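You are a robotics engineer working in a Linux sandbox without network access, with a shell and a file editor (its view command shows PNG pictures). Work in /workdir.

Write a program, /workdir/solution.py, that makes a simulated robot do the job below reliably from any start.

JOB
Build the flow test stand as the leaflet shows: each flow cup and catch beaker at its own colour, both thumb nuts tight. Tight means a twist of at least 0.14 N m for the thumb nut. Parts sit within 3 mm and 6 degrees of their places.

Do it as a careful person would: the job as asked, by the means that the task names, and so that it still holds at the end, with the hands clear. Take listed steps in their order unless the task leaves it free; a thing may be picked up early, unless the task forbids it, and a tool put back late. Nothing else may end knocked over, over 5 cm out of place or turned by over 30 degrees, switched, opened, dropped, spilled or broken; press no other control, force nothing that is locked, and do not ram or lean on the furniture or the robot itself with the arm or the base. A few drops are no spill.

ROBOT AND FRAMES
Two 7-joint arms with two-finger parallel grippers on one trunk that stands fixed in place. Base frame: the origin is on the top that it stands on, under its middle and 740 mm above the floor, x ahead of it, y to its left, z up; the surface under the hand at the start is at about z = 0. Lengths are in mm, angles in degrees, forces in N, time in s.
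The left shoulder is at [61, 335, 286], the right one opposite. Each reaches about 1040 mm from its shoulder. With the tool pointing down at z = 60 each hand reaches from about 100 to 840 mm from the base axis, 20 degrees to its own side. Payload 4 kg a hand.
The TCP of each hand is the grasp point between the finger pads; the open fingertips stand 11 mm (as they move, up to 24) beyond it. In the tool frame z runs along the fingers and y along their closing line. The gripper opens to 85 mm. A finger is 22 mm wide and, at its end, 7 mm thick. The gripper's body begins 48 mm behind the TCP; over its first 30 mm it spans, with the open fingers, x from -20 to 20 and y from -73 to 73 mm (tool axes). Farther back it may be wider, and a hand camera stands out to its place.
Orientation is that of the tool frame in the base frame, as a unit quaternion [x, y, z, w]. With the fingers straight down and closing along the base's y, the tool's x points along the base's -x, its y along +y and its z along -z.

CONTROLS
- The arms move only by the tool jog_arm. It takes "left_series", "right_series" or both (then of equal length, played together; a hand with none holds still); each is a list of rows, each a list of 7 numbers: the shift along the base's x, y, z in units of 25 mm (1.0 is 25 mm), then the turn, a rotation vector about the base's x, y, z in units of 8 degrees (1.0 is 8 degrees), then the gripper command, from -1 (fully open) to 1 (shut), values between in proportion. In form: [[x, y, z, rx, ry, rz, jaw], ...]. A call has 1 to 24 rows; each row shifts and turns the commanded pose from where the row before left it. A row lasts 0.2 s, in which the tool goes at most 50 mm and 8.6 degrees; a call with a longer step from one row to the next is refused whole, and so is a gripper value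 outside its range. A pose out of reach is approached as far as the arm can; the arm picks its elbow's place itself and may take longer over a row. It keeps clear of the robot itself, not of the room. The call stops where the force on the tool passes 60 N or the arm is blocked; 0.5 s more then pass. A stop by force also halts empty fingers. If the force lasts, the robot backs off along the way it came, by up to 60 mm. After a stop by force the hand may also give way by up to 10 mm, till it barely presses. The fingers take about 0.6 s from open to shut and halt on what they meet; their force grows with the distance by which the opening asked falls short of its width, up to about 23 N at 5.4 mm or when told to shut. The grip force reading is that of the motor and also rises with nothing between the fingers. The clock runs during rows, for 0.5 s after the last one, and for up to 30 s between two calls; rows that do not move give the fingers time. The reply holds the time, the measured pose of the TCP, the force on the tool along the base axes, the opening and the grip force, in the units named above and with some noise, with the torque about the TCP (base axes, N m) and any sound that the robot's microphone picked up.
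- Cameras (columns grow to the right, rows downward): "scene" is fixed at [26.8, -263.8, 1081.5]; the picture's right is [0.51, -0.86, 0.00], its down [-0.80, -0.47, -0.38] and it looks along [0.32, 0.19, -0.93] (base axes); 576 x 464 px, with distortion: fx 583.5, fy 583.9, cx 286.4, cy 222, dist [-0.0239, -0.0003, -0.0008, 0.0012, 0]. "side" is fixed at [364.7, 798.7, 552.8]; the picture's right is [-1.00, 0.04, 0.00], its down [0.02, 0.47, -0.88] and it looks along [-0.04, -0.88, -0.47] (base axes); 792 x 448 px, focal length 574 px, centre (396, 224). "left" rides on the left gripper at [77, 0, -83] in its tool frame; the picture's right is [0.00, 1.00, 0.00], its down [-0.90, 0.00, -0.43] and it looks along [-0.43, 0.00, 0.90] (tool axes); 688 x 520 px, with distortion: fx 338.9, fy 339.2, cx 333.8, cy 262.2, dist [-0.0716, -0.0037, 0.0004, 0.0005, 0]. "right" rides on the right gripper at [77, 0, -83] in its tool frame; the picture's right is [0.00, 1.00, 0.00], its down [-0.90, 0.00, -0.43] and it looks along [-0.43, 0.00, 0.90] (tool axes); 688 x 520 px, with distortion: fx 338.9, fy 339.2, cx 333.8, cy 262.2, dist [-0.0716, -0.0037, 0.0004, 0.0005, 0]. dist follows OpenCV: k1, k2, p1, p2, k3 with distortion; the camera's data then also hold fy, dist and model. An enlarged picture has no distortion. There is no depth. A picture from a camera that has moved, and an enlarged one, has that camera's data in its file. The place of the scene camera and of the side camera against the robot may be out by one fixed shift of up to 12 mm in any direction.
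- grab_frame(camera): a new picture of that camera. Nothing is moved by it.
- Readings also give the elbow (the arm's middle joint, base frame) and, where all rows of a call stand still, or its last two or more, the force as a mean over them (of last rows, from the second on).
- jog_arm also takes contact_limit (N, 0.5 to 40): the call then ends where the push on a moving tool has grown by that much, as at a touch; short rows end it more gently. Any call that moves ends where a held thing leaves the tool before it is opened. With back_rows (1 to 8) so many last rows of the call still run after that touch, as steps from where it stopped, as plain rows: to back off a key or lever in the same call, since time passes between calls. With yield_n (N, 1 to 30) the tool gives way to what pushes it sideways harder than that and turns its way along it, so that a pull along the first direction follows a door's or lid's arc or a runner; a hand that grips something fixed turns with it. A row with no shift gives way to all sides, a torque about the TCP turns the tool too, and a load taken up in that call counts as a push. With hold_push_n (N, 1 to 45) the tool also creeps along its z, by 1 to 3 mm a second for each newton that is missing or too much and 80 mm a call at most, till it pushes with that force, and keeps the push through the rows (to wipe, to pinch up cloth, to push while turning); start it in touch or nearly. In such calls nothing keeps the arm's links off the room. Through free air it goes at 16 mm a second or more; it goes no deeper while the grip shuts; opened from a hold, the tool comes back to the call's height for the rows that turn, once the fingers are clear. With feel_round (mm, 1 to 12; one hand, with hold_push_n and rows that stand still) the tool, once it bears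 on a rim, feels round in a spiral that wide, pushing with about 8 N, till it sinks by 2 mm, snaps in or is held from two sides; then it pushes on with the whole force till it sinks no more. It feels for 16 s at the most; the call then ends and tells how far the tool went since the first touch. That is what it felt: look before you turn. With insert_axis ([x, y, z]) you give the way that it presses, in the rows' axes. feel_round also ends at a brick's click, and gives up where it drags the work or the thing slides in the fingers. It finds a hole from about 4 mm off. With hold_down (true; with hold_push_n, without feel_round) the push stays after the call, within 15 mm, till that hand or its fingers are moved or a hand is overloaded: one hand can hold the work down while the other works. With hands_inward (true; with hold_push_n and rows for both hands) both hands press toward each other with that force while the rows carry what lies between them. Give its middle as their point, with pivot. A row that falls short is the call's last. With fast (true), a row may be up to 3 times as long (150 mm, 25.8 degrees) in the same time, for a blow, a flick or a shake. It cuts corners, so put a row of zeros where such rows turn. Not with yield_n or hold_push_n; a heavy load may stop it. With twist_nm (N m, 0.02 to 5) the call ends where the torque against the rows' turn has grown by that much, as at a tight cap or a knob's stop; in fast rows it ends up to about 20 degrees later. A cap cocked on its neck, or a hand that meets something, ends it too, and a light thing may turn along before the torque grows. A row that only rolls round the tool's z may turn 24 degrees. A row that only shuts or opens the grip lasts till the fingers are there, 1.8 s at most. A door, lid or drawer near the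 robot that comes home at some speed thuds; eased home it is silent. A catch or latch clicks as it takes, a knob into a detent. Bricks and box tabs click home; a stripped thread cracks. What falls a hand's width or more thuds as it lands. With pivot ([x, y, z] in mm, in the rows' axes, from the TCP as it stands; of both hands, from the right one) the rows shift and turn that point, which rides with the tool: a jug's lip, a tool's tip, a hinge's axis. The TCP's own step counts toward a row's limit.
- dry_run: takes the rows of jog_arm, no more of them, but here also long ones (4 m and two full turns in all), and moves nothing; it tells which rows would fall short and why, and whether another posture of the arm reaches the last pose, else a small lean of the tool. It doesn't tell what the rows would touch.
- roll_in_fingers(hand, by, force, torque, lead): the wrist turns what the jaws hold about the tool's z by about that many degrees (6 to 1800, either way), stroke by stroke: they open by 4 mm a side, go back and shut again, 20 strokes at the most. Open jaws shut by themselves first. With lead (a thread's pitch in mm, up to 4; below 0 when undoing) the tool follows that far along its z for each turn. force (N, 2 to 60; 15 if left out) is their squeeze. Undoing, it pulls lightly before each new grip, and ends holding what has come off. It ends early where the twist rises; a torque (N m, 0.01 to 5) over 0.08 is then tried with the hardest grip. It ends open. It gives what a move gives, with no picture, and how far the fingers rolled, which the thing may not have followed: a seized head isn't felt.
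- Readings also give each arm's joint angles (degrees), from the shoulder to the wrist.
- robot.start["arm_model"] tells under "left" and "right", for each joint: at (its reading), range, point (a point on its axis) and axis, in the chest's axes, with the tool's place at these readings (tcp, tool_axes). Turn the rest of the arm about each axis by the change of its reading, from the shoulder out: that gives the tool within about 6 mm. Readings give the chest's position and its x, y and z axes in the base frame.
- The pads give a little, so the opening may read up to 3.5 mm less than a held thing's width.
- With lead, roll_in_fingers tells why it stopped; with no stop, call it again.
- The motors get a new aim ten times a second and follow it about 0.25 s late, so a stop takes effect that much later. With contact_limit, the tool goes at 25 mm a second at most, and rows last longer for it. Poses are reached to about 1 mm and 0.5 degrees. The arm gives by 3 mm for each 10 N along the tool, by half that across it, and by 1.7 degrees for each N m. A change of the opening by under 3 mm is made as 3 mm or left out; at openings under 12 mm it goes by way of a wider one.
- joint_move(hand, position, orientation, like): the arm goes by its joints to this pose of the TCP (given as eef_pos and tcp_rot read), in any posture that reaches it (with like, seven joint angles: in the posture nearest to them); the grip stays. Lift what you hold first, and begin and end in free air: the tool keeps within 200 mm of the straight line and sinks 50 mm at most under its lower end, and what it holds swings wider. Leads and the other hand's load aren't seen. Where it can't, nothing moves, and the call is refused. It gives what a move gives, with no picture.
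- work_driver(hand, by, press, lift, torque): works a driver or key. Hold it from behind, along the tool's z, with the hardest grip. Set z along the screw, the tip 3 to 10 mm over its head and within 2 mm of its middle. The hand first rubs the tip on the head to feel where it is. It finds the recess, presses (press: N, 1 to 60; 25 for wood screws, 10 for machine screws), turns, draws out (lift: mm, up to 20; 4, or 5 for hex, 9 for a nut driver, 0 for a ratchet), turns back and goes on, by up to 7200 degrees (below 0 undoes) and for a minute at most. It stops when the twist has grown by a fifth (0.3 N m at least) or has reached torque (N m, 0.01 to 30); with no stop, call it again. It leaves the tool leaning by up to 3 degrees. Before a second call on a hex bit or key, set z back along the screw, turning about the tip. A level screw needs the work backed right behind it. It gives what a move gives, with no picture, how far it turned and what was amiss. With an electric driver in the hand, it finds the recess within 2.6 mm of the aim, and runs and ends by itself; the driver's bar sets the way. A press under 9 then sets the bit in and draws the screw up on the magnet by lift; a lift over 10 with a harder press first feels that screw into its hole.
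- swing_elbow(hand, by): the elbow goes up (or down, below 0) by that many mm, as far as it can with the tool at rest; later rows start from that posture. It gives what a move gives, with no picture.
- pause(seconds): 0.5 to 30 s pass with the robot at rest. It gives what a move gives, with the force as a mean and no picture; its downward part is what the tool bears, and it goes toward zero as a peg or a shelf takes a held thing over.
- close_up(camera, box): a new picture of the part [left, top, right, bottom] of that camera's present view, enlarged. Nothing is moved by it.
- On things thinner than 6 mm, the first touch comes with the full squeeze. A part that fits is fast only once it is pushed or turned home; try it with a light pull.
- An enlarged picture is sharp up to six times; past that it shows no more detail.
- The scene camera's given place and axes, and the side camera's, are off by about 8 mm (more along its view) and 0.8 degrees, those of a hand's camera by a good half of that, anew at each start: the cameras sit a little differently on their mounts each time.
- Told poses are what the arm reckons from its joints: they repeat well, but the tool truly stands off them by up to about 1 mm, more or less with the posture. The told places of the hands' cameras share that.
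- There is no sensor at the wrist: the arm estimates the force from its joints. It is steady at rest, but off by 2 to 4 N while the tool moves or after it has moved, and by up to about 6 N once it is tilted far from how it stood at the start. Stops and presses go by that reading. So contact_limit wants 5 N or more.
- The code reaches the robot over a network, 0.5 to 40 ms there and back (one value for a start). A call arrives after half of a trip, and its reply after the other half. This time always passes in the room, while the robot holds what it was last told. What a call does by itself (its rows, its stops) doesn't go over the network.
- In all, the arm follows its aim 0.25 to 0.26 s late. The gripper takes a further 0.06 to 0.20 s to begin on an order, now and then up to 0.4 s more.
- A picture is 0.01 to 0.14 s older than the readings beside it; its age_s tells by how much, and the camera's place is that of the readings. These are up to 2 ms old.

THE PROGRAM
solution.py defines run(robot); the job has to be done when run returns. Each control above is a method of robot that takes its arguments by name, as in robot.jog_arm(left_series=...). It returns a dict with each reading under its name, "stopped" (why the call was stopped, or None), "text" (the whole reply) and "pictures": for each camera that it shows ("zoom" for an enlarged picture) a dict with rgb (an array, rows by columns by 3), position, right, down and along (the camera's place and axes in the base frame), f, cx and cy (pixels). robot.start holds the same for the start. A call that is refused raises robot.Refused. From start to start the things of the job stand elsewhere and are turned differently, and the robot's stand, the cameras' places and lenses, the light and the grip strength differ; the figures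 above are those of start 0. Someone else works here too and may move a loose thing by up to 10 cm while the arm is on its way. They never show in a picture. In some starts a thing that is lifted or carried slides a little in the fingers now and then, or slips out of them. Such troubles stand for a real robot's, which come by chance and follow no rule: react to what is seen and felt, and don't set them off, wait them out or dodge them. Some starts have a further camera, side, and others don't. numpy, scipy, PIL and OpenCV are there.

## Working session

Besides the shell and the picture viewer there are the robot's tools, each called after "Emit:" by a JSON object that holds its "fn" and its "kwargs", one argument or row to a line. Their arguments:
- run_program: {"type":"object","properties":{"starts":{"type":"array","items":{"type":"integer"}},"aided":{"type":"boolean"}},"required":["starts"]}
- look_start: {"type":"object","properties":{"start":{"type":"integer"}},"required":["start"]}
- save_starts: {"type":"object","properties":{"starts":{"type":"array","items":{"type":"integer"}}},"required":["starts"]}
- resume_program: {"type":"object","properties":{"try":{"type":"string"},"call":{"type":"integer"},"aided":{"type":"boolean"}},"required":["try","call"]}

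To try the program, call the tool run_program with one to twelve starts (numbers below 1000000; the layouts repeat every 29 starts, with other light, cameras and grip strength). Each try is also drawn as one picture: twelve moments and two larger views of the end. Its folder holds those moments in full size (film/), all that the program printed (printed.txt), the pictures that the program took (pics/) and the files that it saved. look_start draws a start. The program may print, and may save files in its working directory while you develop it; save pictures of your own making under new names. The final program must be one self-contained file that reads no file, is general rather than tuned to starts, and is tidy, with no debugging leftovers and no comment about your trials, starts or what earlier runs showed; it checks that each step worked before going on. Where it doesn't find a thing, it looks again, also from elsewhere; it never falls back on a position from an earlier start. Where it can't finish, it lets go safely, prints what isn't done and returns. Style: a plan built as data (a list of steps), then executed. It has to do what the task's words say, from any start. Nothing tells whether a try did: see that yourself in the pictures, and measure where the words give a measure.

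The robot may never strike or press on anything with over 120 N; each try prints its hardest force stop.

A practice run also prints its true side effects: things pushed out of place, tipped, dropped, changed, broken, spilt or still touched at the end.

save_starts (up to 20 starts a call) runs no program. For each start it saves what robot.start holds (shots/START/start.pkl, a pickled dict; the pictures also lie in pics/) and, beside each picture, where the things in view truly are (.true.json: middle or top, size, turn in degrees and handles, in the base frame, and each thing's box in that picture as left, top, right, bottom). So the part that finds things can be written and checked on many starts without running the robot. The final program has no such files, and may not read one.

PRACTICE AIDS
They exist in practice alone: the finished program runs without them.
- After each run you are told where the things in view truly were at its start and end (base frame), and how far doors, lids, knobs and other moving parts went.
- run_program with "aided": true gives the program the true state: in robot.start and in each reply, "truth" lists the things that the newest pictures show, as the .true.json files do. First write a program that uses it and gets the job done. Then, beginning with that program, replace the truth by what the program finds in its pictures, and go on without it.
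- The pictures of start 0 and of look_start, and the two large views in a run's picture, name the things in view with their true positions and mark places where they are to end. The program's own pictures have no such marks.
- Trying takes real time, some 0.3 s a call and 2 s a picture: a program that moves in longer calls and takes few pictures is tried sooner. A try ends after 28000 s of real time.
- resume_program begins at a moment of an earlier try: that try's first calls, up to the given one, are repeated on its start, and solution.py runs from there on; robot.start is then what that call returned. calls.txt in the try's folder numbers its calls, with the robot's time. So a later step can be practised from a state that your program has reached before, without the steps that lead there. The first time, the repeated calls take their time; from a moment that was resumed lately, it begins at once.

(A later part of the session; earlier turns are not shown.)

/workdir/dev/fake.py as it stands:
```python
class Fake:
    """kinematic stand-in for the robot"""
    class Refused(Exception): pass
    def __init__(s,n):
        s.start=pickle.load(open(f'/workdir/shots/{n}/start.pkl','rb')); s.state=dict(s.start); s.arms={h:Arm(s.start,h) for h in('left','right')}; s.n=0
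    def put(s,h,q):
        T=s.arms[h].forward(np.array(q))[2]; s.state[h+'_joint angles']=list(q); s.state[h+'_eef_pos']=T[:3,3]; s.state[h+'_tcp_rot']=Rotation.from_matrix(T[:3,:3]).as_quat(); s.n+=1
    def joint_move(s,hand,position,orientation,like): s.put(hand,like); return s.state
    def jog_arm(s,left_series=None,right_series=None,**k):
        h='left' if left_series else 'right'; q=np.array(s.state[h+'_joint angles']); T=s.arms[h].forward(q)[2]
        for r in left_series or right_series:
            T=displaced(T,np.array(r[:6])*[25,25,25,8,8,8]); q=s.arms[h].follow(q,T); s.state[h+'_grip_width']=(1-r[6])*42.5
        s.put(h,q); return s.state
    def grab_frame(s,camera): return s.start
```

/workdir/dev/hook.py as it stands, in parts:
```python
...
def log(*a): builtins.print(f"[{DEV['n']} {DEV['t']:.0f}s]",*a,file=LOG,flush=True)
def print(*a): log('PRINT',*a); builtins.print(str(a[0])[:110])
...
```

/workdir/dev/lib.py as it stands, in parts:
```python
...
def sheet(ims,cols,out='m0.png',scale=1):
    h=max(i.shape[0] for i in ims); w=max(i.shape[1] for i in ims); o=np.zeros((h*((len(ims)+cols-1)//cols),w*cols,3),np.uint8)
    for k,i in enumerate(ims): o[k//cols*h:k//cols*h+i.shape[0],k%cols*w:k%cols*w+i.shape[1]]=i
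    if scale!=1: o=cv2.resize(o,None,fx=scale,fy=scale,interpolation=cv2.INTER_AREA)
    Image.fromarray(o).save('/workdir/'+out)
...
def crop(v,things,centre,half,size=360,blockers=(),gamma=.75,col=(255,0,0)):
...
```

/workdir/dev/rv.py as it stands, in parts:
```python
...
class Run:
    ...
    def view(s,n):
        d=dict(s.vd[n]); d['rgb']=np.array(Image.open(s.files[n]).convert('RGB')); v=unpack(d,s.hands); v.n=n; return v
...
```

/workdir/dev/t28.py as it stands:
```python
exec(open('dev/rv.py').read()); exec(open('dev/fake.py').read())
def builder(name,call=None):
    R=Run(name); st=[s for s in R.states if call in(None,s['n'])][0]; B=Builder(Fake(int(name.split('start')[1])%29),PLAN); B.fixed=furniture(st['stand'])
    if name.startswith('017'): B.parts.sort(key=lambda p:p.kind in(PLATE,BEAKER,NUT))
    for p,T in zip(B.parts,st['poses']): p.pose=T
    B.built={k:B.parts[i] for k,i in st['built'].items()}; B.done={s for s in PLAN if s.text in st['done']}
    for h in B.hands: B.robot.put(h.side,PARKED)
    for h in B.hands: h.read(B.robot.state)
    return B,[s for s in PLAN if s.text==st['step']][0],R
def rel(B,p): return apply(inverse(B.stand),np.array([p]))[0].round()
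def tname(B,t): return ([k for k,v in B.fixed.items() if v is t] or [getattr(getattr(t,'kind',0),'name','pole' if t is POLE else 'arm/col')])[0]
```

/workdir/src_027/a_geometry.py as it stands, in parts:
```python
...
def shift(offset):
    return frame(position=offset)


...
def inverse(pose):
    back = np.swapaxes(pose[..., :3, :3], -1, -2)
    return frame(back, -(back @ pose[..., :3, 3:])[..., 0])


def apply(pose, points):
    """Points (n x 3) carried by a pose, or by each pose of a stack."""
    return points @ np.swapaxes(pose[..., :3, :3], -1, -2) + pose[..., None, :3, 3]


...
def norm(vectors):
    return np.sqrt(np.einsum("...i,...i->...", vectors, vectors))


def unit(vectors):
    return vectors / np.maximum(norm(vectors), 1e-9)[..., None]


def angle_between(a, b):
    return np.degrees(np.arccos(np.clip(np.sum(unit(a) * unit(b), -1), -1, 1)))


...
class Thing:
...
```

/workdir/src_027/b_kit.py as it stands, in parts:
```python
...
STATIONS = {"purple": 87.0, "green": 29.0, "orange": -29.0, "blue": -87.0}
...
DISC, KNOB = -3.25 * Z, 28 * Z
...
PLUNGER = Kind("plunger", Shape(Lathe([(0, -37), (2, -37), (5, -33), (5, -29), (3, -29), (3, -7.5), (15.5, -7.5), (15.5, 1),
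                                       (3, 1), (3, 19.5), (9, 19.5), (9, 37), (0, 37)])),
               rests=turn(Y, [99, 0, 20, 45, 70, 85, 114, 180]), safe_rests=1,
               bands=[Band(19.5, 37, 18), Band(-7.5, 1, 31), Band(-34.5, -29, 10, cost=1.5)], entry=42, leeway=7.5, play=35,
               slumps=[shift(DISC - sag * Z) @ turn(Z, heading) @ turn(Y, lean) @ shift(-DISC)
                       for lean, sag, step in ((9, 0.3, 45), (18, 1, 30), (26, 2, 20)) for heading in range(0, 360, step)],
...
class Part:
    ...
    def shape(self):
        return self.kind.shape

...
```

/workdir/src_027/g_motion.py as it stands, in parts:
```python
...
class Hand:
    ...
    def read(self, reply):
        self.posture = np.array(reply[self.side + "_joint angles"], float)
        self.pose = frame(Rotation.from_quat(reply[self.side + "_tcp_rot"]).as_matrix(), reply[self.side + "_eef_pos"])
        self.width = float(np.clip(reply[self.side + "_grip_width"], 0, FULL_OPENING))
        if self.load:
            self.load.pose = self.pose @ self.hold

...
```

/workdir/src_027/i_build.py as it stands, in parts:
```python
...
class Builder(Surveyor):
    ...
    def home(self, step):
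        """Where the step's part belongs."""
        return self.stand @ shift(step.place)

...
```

```bash
cd /workdir && cat > dev/t57.py <<'EOF'
exec(open('dev/t28.py').read())
R=Run(sys.argv[1]); S=R.stand; ims=[];raw=[]
for n in map(int,sys.argv[2:]):
    f=[f for f in R.fits if f['name']=='plunger' and f['who']=='sits_at' and f['n'][0]==n][0]
    v=R.view(n); ims.append(crop(v,[Thing(PLUNGER.shape,f['pose'])],f['pose'][:3,3]+5*Z,36,340,col=(255,0,0))); raw.append(crop(v,[],f['pose'][:3,3]+5*Z,36,340))
sheet(raw+ims,len(ims))
EOF
python3 dev/t57.py 027_start172 481 734 495 738
```

```text
(no output)
```

View /workdir/m0.png

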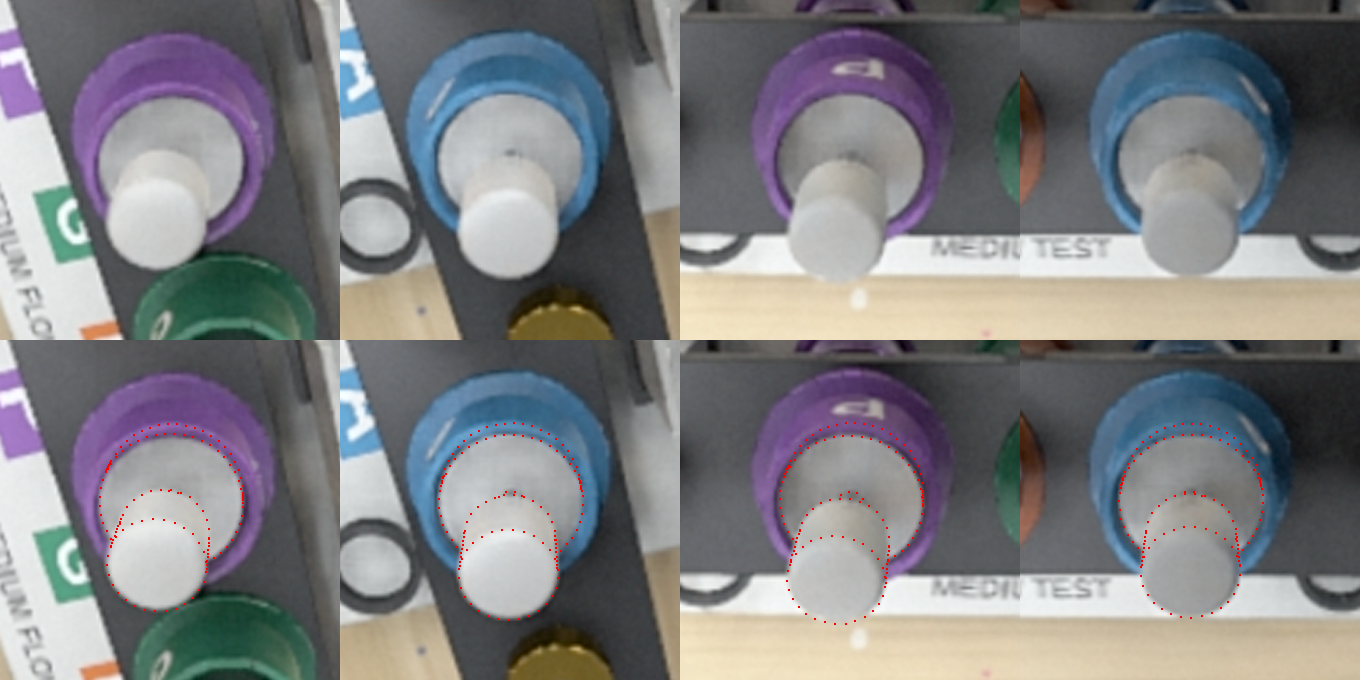

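Emit:
{"fn": "resume_program", "kwargs": {
  "try": "runs/027_start167",
  "call": 669
}}

```text
start 167: the program ran to its end; ended at 1741 s after 123 calls; force stops 0; side effects: none; picture: runs/028_start167/film.png
truly, at the start (base frame, mm): stand leg middle [393.0, -405.0, 66.0], turned -90.0 degrees; stand leg middle [507.0, -471.0, 66.0], turned -84.0 degrees; cup bridge middle [493.0, -90.0, 23.0], turned -90.0 degrees; catch beaker middle [411.0, -356.0, 30.0], turned -90.0 degrees; flow cup middle [335.0, 145.0, 39.0], turned -90.0 degrees; cup plunger middle [299.0, 331.0, 24.0], turned 100.0 degrees; catch beaker middle [256.0, -348.0, 30.0], turned -165.0 degrees; flow cup middle [487.0, 145.0, 39.0], turned -90.0 degrees; cup plunger middle [190.0, 253.0, 37.0], turned 26.0 degrees; catch beaker middle [487.0, -325.0, 30.0], turned -90.0 degrees; flow cup middle [182.0, 172.0, 22.0], turned 90.0 degrees; cup plunger middle [372.0, 227.0, 24.0], turned -163.0 degrees; catch beaker middle [323.0, -353.0, 30.0], turned -121.0 degrees; flow cup middle [411.0, 145.0, 39.0], turned -90.0 degrees; cup plunger middle [368.0, 280.0, 24.0], turned -109.0 degrees; ruled plate middle [373.0, -480.0, 44.0], turned 0.0 degrees
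truly, at the end (base frame, mm): stand leg middle [348.0, -232.0, 80.0], turned -91.0 degrees; stand leg middle [348.0, 52.0, 80.0], turned -91.0 degrees; cup bridge middle [348.0, -89.0, 119.0], turned -90.0 degrees; catch beaker middle [349.0, -3.0, 44.0], turned -2.0 degrees; flow cup middle [349.0, -2.0, 121.0], turned -100.0 degrees; cup plunger middle [349.0, -61.0, 146.0], turned -60.0 degrees; catch beaker middle [348.0, -61.0, 44.0], turned -132.0 degrees; flow cup middle [349.0, -60.0, 121.0], turned -83.0 degrees; cup plunger middle [348.0, -2.0, 146.0], turned 0.0 degrees; catch beaker middle [348.0, -119.0, 44.0], turned -113.0 degrees; flow cup middle [349.0, -119.0, 121.0], turned 94.0 degrees; cup plunger middle [350.0, -176.0, 146.0], turned 59.0 degrees; catch beaker middle [349.0, -177.0, 44.0], turned -32.0 degrees; flow cup middle [349.0, -176.0, 121.0], turned -117.0 degrees; cup plunger middle [350.0, -119.0, 146.0], turned -157.0 degrees; ruled plate middle [393.0, -90.0, 58.0], turned 90.0 degrees
plunger upright in the blue cup: enough
The stand is built.
```

```bash
cd /workdir; grep -E "SNAP|sits_at|side view" runs/028_start167/log.txt | cut -c1-130; python3 - <<'EOF'
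import cv2,glob,numpy as np
rows=[]
for p in range(3):
    r=[cv2.resize(cv2.imread(f),(380,380)) for f in sorted(glob.glob(f'runs/028_start167/z{p}_*.png'))]
    rows.append(np.hstack(r))
cv2.imwrite('m0.png',np.vstack(rows))
EOF
```

```text
[674 1599s]     sits_at plunger 1v sup 0.89 n 109 [-0.1 -0.4  0.3 -3.2 -4.   0. ]
[674 1599s]     sits_at plunger 1v sup 0.89 n 109 [-0.1 -0.4  0.3 -3.2 -4.   0. ]
[680 1611s] side view True 0.1s [ 34.  103.1 322.9] [ 21.2  35.7  -1.1  86.5 128.7 -73.5  16.6]
[689 1620s] SNAP 0 0open [  0.1 -85.4 172. ] 60.1
[694 1625s] SNAP 0 1shut [ -0.4 -85.6 192. ] 17.5
[698 1627s] SNAP 0 2lift [ -0.3 -85.9 194.9] 17.5
[702 1630s] SNAP 0 3down [ -0.4 -85.4 192.1] 17.5
[706 1632s] SNAP 0 4free [ -0.4 -85.4 192.1] 26.4
[716 1650s]     sits_at plunger 1v sup 0.76 n 107 [ 0.7  0.6  0.2 -2.9 -3.3 -0. ]
[716 1650s]     sits_at plunger 1v sup 0.76 n 107 [ 0.7  0.6  0.2 -2.9 -3.3 -0. ]
[719 1657s] side view True 0.1s [140.4 -36.1 282.4] [ 19.2  66.1 -21.9  47.6 -30.9  97.1  81.3]
[725 1663s] SNAP 1 0open [ -0.9 -86.8 172.6] 60.4
[730 1668s] SNAP 1 1shut [ -1.2 -87.3 192.3] 17.5
[734 1670s] SNAP 1 2lift [ -1.2 -87.1 195.1] 17.5
[738 1672s] SNAP 1 3down [ -1.2 -87.1 192.1] 17.5
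[742 1674s] SNAP 1 4free [ -1.2 -87.1 192.1] 26.4
[749 1688s]     sits_at plunger 1v sup 0.89 n 109 [-0.4 -0.3 -0.  -2.7 -3.4  0. ]
[749 1688s]     sits_at plunger 1v sup 0.89 n 109 [-0.4 -0.3 -0.  -2.7 -3.4  0. ]
[755 1699s] side view True 0.2s [ 34.2 103.9 322.4] [ 21.4  35.8  -0.4  86.6 128.2 -73.9  17. ]
[766 1711s] SNAP 2 0open [  0.2 -85.7 172.2] 60.4
[771 1716s] SNAP 2 1shut [  0.2 -86.  192.4] 17.5
[775 1717s] SNAP 2 2lift [  0.1 -86.  195.2] 17.5
[779 1720s] SNAP 2 3down [  0.6 -85.8 192.5] 17.5
[783 1722s] SNAP 2 4free [  0.6 -85.8 192.5] 26.4
```

View /workdir/m0.png

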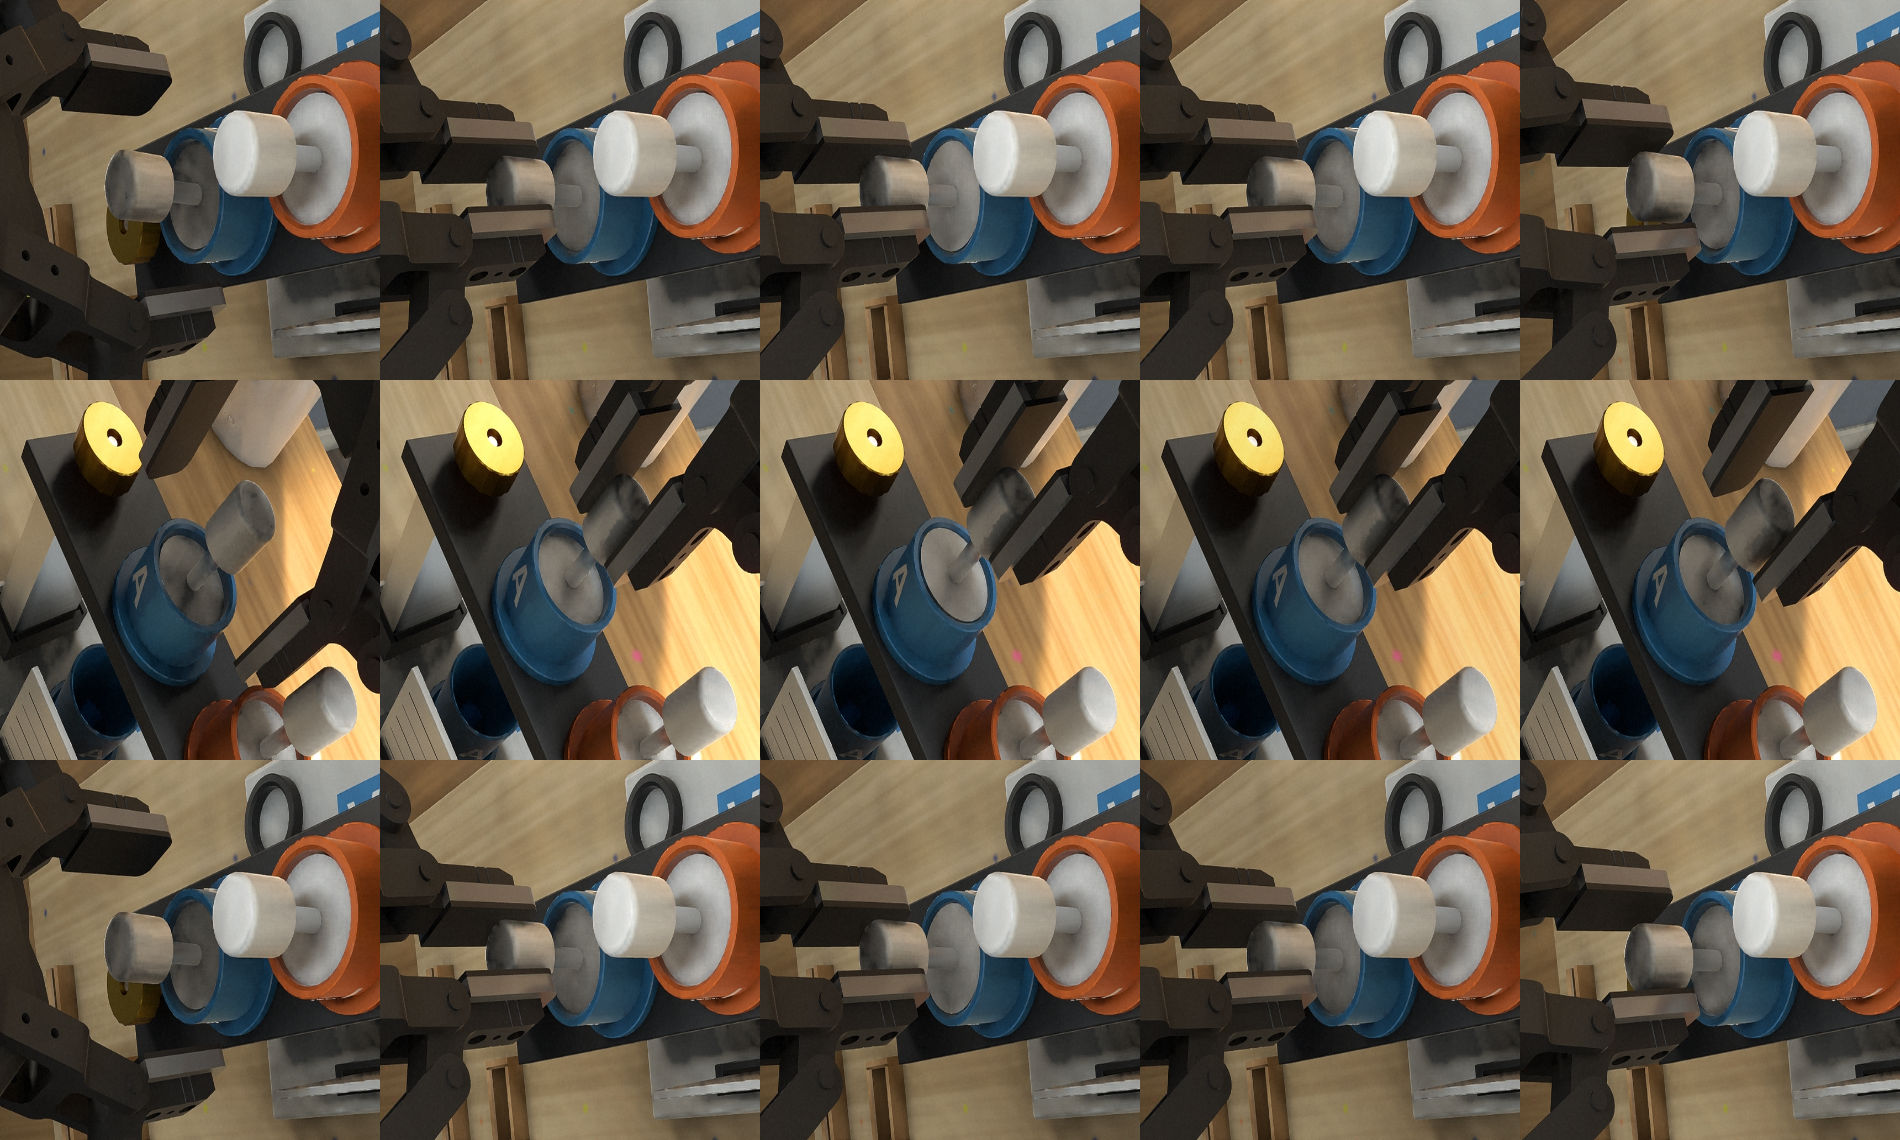

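```bash
cd /workdir && python3 - <<'EOF'
import cv2,glob,numpy as np
r=[]
for f in sorted(glob.glob('runs/028_start167/z1_*.png')):
    im=cv2.imread(f); h,w=im.shape[:2]
    M=cv2.getRotationMatrix2D((w*.52,h*.5),52,1.0); im=cv2.warpAffine(im,M,(w,h))
    im=im[int(h*.1):int(h*.82),int(w*.3):int(w*.74)]
    im=cv2.resize((255*(im/255.)**.6).astype(np.uint8),(380,622),interpolation=cv2.INTER_CUBIC)
    for x in (100,190,280): im[:,x][::6]=(0,0,255)
    r.append(im)
print(h,w); cv2.imwrite('m0.png',np.hstack(r))
EOF
```

```text
516 688
```

View /workdir/m0.png

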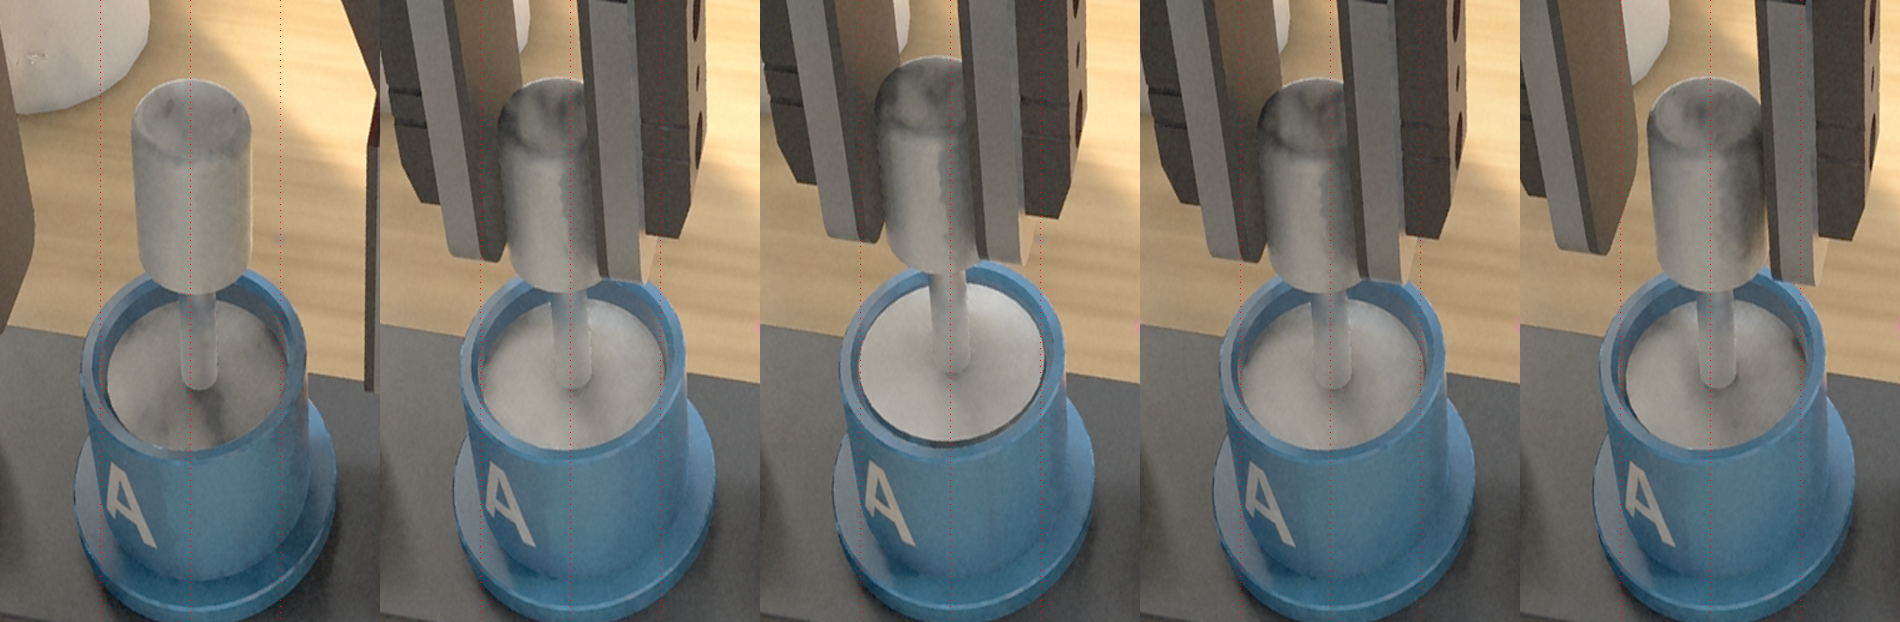

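```bash
cd /workdir && cat > dev/t58.py <<'EOF'
exec(open('dev/t28.py').read())
import glob,re
for d in sorted(sum((glob.glob(f'runs/{p}_start*') for p in sys.argv[1:]),[])):
    R=Run(d.split('/')[1]); S=R.stand; L=open(d+'/log.txt').read().split('\n')
    steps=[(int(l[1:].split()[0]),l) for l in L if '==== STEP' in l]
    for i,(n,l) in enumerate(steps):
        if 'upright' in l and 'into' in steps[i-1][1]:
            n0=steps[i-1][0]; n1=steps[i+1][0]; y=STATIONS[l.split('the ')[1].split()[0]]
            rf=[f for f in R.fits if f['name']=='flow cup' and f['who']=='refit' and n0<f['n'][0]<=n]
            if len(rf)<2: continue
            f=rf[-2]; tool=R.vd[f['n'][0]]['tool']; u=tool[:3,2]*[1,1,0]
            if norm(u)<.6: continue
            u=unit(u); w=np.cross(Z,u); home=(S@shift((0,y,121)))[:3,3]
            top=[g for g in R.fits if g['name']=='plunger' and g['who']=='sits_at' and n<g['n'][0]<=n1][0]
            dr=[g for g in R.fits if g['name']=='base' and g['n'][0]==top['n'][0]][-1]; D=dr['pose']@inverse(dr['start'])
            disc,knob=apply(inverse(D)@top['pose'],np.array([DISC,KNOB]))
            d0=[g for g in R.fits if g['name']=='base' and g['n'][0]==f['n'][0]][-1]; dv=(d0['pose']-d0['start'])[:3,3]
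            hold=[g for g in R.fits if g['name']=='plunger' and g['who'] in('firm','slid') and g['n'][0]==f['n'][0]]
            q=lambda p:np.array([p@u,p@w]).round(1)
            print(d[5:8],d.split('start')[1],R.vd[f['n'][0]]['side'][0],f"slant {angle_between(tool[:3,2],-Z):.0f}",'drift',q(dv),'aim',q(f['pose'][:3,3]-home),f"z {f['pose'][2,3]-home[2]:.1f}",'disc',q(disc-home),'knob',q(knob-home),'lean',q((knob-disc)/31*57),'sup',[round(g['support'],2) for g in hold],'<<<' if norm((knob-disc)[:2])>1.5 else '')
EOF
python3 dev/t58.py 024 027 2>&1 | cut -c1-170
```

```text
024 147 l slant 60 drift [-0.1 -0.1] aim [-1.  -0.7] z -0.1 disc [-0.8 -0.8] knob [-1.1 -1.1] lean [-0.6 -0.5] sup [0.82, 0.83] 
024 147 r slant 90 drift [-0. -0.] aim [-0.8 -0.3] z -0.0 disc [-0.4 -0.1] knob [-0.1  0. ] lean [0.4 0.3] sup [0.78, 0.77] 
024 147 r slant 60 drift [-0.1 -0. ] aim [ 0.2 -1.6] z -0.1 disc [ 0.8 -1. ] knob [2.4 0.4] lean [2.9 2.7] sup [0.77, 0.8] <<<
024 153 l slant 61 drift [-0.  -0.2] aim [ 0.4 -0.7] z -0.1 disc [0.1 0.4] knob [0.  0.2] lean [-0.1 -0.3] sup [0.87, 0.86] 
024 153 l slant 75 drift [0. 0.] aim [-0.  0.] z -0.0 disc [-2.   0.2] knob [-1.7  0.3] lean [0.6 0.1] sup [0.77, 0.83] 
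024 153 r slant 73 drift [0.1 0.3] aim [ 0.4 -0.8] z 0.0 disc [0.2 0.3] knob [ 1.3 -0.8] lean [ 2.1 -2. ] sup [0.76, 0.75] <<<
024 155 r slant 75 drift [0. 0.] aim [ 1.2 -0.4] z -0.0 disc [1.1 0.7] knob [1.2 0.7] lean [0.3 0. ] sup [0.69, 0.73] 
024 155 r slant 60 drift [-0.5 -0.4] aim [ 0.6 -0.8] z -0.1 disc [ 1.  -0.8] knob [ 1.4 -0.8] lean [0.6 0.1] sup [0.66, 0.66] 
024 157 r slant 90 drift [0. 0.] aim [0.2 0.5] z -0.0 disc [1.6 0.9] knob [1.5 0.9] lean [-0.2  0.1] sup [0.8, 0.81] 
024 157 r slant 49 drift [-0.8 -0.4] aim [3.6 1.4] z -0.1 disc [5.3 2.9] knob [5.8 2.6] lean [ 0.8 -0.5] sup [0.67, 0.69] 
024 157 l slant 46 drift [-0.1 -0.3] aim [ 3.  -1.7] z 0.0 disc [ 1.3 -0.1] knob [ 0.4 -1. ] lean [-1.5 -1.6] sup [0.67, 0.67] 
024 159 r slant 62 drift [-0.1 -0. ] aim [ 0.9 -1.2] z -0.1 disc [-0.1 -1.5] knob [-0.3 -1.4] lean [-0.2  0.1] sup [0.76, 0.76] 
024 159 l slant 60 drift [-0.1  0.1] aim [-1.2 -1.5] z -0.0 disc [-0.6 -2.1] knob [-0.8 -2.2] lean [-0.2 -0.2] sup [0.9, 0.87] 
024 160 l slant 46 drift [-0.1  0.1] aim [ 0.8 -0.6] z 0.0 disc [ 1.  -0.7] knob [ 0.7 -0.8] lean [-0.5 -0.3] sup [0.69, 0.69] 
024 160 l slant 61 drift [-0. -0.] aim [-0.6  0.1] z -0.1 disc [-1.3  0.1] knob [-0.9 -0.7] lean [ 0.7 -1.4] sup [0.77, 0.76] 
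024 160 r slant 73 drift [-0.1 -0.2] aim [ 1.9 -0.4] z -0.0 disc [-0.4 -0. ] knob [ 2.1 -0.2] lean [ 4.6 -0.3] sup [0.76, 0.76] <<<
024 162 l slant 74 drift [0. 0.] aim [-0.2  0.3] z -0.0 disc [ 0.3 -0.2] knob [ 1.1 -0.3] lean [ 1.5 -0.1] sup [0.75, 0.75] 
024 162 l slant 60 drift [-0.2  0.1] aim [-1.4  0.7] z -0.0 disc [-1.3  0.8] knob [-1.3  0.4] lean [-0.1 -0.7] sup [0.79, 0.79] 
027 167 l slant 60 drift [-0.1 -0.2] aim [-0.5 -1. ] z -0.1 disc [-0.2 -0.4] knob [-0.3 -0.6] lean [-0.2 -0.3] sup [0.82, 0.87] 
027 167 r slant 75 drift [0.1 0.1] aim [-0.1 -0.2] z 0.1 disc [-0.9 -0.9] knob [-0.4 -0.5] lean [0.9 0.9] sup [0.75, 0.76] 
027 167 r slant 57 drift [0.4 0.5] aim [0.1 0.1] z 0.2 disc [-0.4  0.1] knob [2.2 0.6] lean [4.8 0.8] sup [0.7, 0.69] <<<
027 169 l slant 49 drift [0.  0.3] aim [-1.3  0.5] z -0.2 disc [-1.4  0.2] knob [-1.5  0.3] lean [-0.2  0.3] sup [0.75, 0.76] 
027 169 r slant 71 drift [-0. -0.] aim [ 0.7 -1.1] z 0.5 disc [ 0.3 -0.6] knob [ 2.7 -0.1] lean [4.4 1. ] sup [0.75, 0.76] <<<
027 169 r slant 62 drift [-0.1 -0.1] aim [-0.1 -0.5] z -0.1 disc [0.9 0.4] knob [1.2 0.5] lean [0.6 0.1] sup [0.77, 0.78] 
027 170 r slant 75 drift [0. 0.] aim [0.4 0.6] z 0.3 disc [-0.4  1. ] knob [1.8 1.3] lean [4.  0.7] sup [0.76, 0.75] <<<
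027 170 r slant 60 drift [-0.2 -0.2] aim [-0.3  1.2] z 0.3 disc [1.  1.4] knob [1.  1.3] lean [ 0.1 -0.2] sup [0.67, 0.69] 
027 170 r slant 43 drift [ 0.1 -0.1] aim [0.5 0.6] z 0.4 disc [0.2 0.8] knob [1.1 1. ] lean [1.6 0.2] sup [0.78, 0.77] 
027 171 r slant 60 drift [0. 0.] aim [-0.4 -0.4] z 0.1 disc [-0.3 -0.6] knob [-0.4 -1. ] lean [-0.2 -0.7] sup [0.64, 0.64] 
027 171 l slant 60 drift [ 0.1 -0.4] aim [ 0.6 -0.8] z 0.2 disc [ 0.6 -0.1] knob [1.1 0.3] lean [0.9 0.6] sup [0.69, 0.68] 
027 171 l slant 74 drift [0. 0.] aim [ 1.5 -0.2] z 0.4 disc [-1.3  0.1] knob [1.7 0.5] lean [5.5 0.7] sup [0.76, 0.76] <<<
027 171 r slant 70 drift [-0.3 -0.5] aim [-0.6 -0.7] z -0.2 disc [-0.8 -0.7] knob [ 1.7 -0.4] lean [4.6 0.4] sup [0.72, 0.72] <<<
027 172 r slant 73 drift [0. 0.] aim [0.3 0.1] z 0.5 disc [-0.6 -0.1] knob [ 1.8 -0.3] lean [ 4.4 -0.3] sup [0.73, 0.72] <<<
027 172 r slant 75 drift [0. 0.] aim [ 0.8 -0.3] z 0.4 disc [0.1 1.2] knob [0.9 0.7] lean [ 1.5 -0.9] sup [0.73, 0.77] 
027 172 r slant 75 drift [0.1 0.1] aim [-0.9 -0.2] z -0.1 disc [-0.9 -0. ] knob [-0.9  0.2] lean [-0.   0.3] sup [0.79, 0.77] 
027 172 r slant 44 drift [-0.1 -0.2] aim [-0.3 -0.3] z 0.3 disc [-1.6 -0.1] knob [-1.3  0.1] lean [0.6 0.5] sup [0.75, 0.73] 
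027 173 r slant 73 drift [0. 0.] aim [-0.6 -1.2] z 0.2 disc [-0.6  0.2] knob [1.8 0.3] lean [4.4 0.3] sup [0.78, 0.79] <<<
027 173 r slant 60 drift [-0.2 -0.2] aim [-1.1 -0.8] z -0.1 disc [ 0.6 -0.1] knob [ 0.4 -0.1] lean [-0.4  0.2] sup [0.75, 0.69] 
027 173 l slant 48 drift [ 0.1 -0.3] aim [ 0.  -1.1] z 0.1 disc [-0.2 -0.1] knob [-0.2  0.5] lean [-0.   1.2] sup [0.78, 0.77] 
```

```bash
cd /workdir && sed -n 1,150p src/h_plan.py; grep -n "def is_near" -A8 src/*.py
```

```text
# ---------------------------------------------------------------------------------------------
# Choosing a grip that suits both the place where a part lies and the place where it is to go
# ---------------------------------------------------------------------------------------------

Grip = namedtuple("Grip", "tool width standoff cost")
Station = namedtuple("Station", "cost tool opening way posture")
Carry = namedtuple("Carry", "cost hand grip pick place")

LEAST_GAP, GOOD_GAP = 1.5, 7.0
HEADROOM, HOVER, SLACK = 45.0, 8.0, 7.0
SIDEWAYS = turn(Z, np.arange(0, 360, 30))[:, :3, 0]


@lru_cache(None)
def grips(kind):
    """The ways to hold a part at its bands, for many leans and depths of the fingers: tool poses in its frame."""
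    skin, found = kind.shape.skin(3), []
    for band, lean in product(kind.bands, range(-165, 181, 15)):
        tip, axis = fingertip(band.width), middles(band.low, band.high, 0.5)
        if lean % 180:
            heights, depths = spread(band.low - 5, band.high + 5, max(2.5, len(axis) / 14)), (-3, -1, 1, 3, 5, 8, 12)
        else:
            heights, depths = spread(band.low, band.high, 2), [2]
        for z, depth in product(heights, depths):
            tool = shift(z * Z) @ turn(Z, band.spin) @ turn(Y, lean) @ DOWN @ shift((depth - tip) * Z)
            across, _, along = apply(inverse(tool), np.outer(axis, Z)).T
            padded = (abs(across) < 10) & (along < tip - 1) & (along > tip - 35)
            local = apply(inverse(tool), skin)
            if padded.sum() >= 9 and gripper(round(band.width) + 6).distance(local, 5).min() > 2.2:
                inset = np.minimum(tip - along, 11 - abs(across))[padded].max()
                firmness = min(padded.sum() / min(len(axis), 36), 1) + min(inset, 8) / 8
                standoff = tip - local[abs(local[:, 0]) < 30, 2].min() + 35
                found.append(Grip(tool, band.width, standoff, 2 * (2 - firmness) + (band.high - z) / 80 + band.cost))
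    return found


def spins(kind):
    """The turns about its own axis that make no difference to a part."""
    return turn(Z, np.arange(0, 360, 15 if kind.round else 180))


def slant_cost(tools):
    slant = angle_between(tools[..., :3, 2], -Z)
    return np.where(slant < 92, slant / 60 + (slant / 55) ** 2, np.inf)


def along(way, step=12.0):
    """Offsets all along a way that starts at zero and leads through the given offsets."""
    corners = np.vstack([np.zeros(3), way])
    return np.vstack([a + np.outer(spread(0, 1, step / norm(b - a)), b - a) for a, b in zip(corners, corners[1:])])


def is_free(part, way, things):
    """Whether the part can go along a way without meeting things, and with more room the higher it gets."""
    skin, offsets = apply(part.pose, part.shape.skin(6)), along(way, 6)
    gaps = clearance(things, skin + offsets[:, None]).min(1)
    return (gaps > np.minimum(min(gaps[0], 0) - 1.5 + np.maximum(offsets[:, 2] - 35, 0) / 4, 8)).all()


def ways_out(part, things):
    """Ways along which the part comes free: straight up if it can, else aside first."""
    up = (part.kind.entry + HEADROOM + 10) * Z
    if is_free(part, [up], things):
        return [np.array([up])]
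    ways = (np.array([reach * side + rise * Z, reach * side + up])
            for reach, rise in ((12, 20), (35, 25), (35, 3), (80, 3)) for side in SIDEWAYS)
    return list(islice((way for way in ways if is_free(part, way, things)), 4))


class Planner(Arms):
    """Works out how to take a part from where it is to a seat."""

    def __init__(self, robot):
        super().__init__(robot)
        self.failures, self.least_gap = [], LEAST_GAP

    def tightness(self, tools, opening, way, things, leeway=0.0):
        """What it costs that the gripper comes close to things along a way; infinite where it has no room."""
        spheres, least = gripper_spheres(round(opening)), self.least_gap - leeway
        floors = [self.fixed["table"], self.fixed["board"]]
        points = apply(tools, spheres[:, :3])
        gaps = np.where(clearance(floors, points, spheres[:, 3], 5).min(1) > least, GOOD_GAP, least)
        others = [thing for thing in things if thing not in floors]
        for offsets in np.broadcast_to(way, (len(tools), *way.shape[-2:])).swapaxes(0, 1):
            free = gaps > least
            room = clearance(others, points[free] + offsets[free, None], spheres[:, 3], GOOD_GAP)
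            gaps[free] = np.minimum(gaps[free], room.min(1, initial=GOOD_GAP))
        return np.where(gaps > least, 4 * (1 - gaps / GOOD_GAP) ** 2, np.inf)

    def blindness(self, tools, things, standoff=0.0):
        """What it costs that things block the camera's view of the place to grip, from so far back."""
        line = np.linspace(self.hands[0].told_camera[:3, 3] - standoff * Z, 10 * Z, 12)[:-4]
        return 3.0 * (clearance(things, apply(tools, line), 0, 8).min(1) < 8)

    def failures_near(self, tools, hands):
        """How often work has gone wrong for one of the hands at or near each tool pose."""
        offsets = tools[:, None] - np.reshape([tool for hand, tool in self.failures if hand in hands], (-1, 4, 4))
        return np.exp(-(norm(offsets[..., :3, 3]) / 25) ** 2 - np.square(offsets[..., :3, :3]).sum((2, 3))).sum(1)

    def best_station(self, hand, stations, entries, things, near=None):
        """The cheapest of the stations that the arm can work at, with its posture at the entry to it."""
        if not stations:
            return None
        tools = np.array([station.tool for station in stations])
        postures, discomfort = self.postures(hand, tools, things, near)
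        costs = discomfort + [station.cost for station in stations] + 2.5 * self.failures_near(tools, [hand])
        for index in np.argsort(costs)[:min(np.isfinite(costs).sum(), 6)]:
            station = stations[index]
            ends = hand.arm.follow(postures[index], shift([entries[index], *station.way]) @ station.tool, 8)
            if hand.arm.margin(ends).min() > JOINT_MARGIN and self.link_gaps(hand, ends, things).min() > 3:
                return station._replace(cost=costs[index], posture=ends[0])
        return None

    def picks(self, part, grip, ways, things):
        """The tool poses with room to reach in, close on the part and draw it out; and the way in to each."""
        tools = part.pose @ spins(part.kind) @ grip.tool
        tools = tools[np.isfinite(slant_cost(tools))]
        shut = slant_cost(tools) + self.tightness(tools, grip.width, np.zeros((1, 3)), things)
        tools, shut = tools[np.isfinite(shut)], shut[np.isfinite(shut)]
        if not len(tools):
            return [], []
        entries = -grip.standoff * tools[:, :3, 2]
        openings = np.minimum(grip.width + np.array([22, 14, 7]), FULL_OPENING)
        reaching = [self.tightness(tools, opening, entries[:, None] * spread(0, 1, 0.2)[:, None], things) + narrow
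                    for opening, narrow in zip(openings, (0, 0.4, 1.2))]
        drawing = [self.tightness(tools, grip.width, along(way, 25)[1:], things) for way in ways]
        costs = shut + np.min(reaching, 0) + np.min(drawing, 0) + self.blindness(tools, things, grip.standoff)
        usable = np.flatnonzero(np.isfinite(costs) & (self.failures_near(tools, self.hands) < 2.2))
        return [Station(costs[i], tools[i], openings[np.argmin(reaching, 0)[i]], ways[np.argmin(drawing, 0)[i]], None)
                for i in usable], entries[usable]

    def places(self, kind, seats, tool, width, things):
        """The tool poses with room to lower the part into one of the seats and let go; and the way in to each."""
        tools = (seats[:, None] @ spins(kind) @ tool).reshape(-1, 4, 4)
        tools = tools[np.isfinite(slant_cost(tools))]
        if not len(tools):
            return [], []
        way = np.array([(kind.entry + HEADROOM) * Z])
        costs = slant_cost(tools) + self.tightness(tools, width + SLACK, along(way, 20), things)
        costs += sum(self.blindness(shift(height * Z) @ tools, things) for height in (0, kind.entry + HOVER)) / 2
        stations = [Station(cost, tool, width + SLACK, way, None) for cost, tool in zip(costs, tools) if np.isfinite(cost)]
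        return stations, [way[0]] * len(stations)

    def plan_carry(self, part, seats):
        """The best way found to carry the part to one of the seats, or None."""
        things, options = self.scenery([part]), grips(part.kind)
        ways = ways_out(part, things)
        spun = spins(part.kind) @ np.array([grip.tool for grip in options])[:, None]
src/f_find.py:156:def is_near(kind, pose, home, more=0.0):
src/f_find.py-157-    """Whether a part at this pose counts as being in its seat, with so much more to spare."""
src/f_find.py-158-    return bool(norm((pose - home)[:3, 3]) < 4.5 + more and unlikeness(kind, pose, home) < kind.play)
src/f_find.py-159-
src/f_find.py-160-
src/f_find.py-161-def best_views(views, point, count, blockers):
src/f_find.py-162-    """The views that show a point best, preferring those from different sides."""
src/f_find.py-163-    def shows(view):
src/f_find.py-164-        pixel = view.project(point[None])[0]
```

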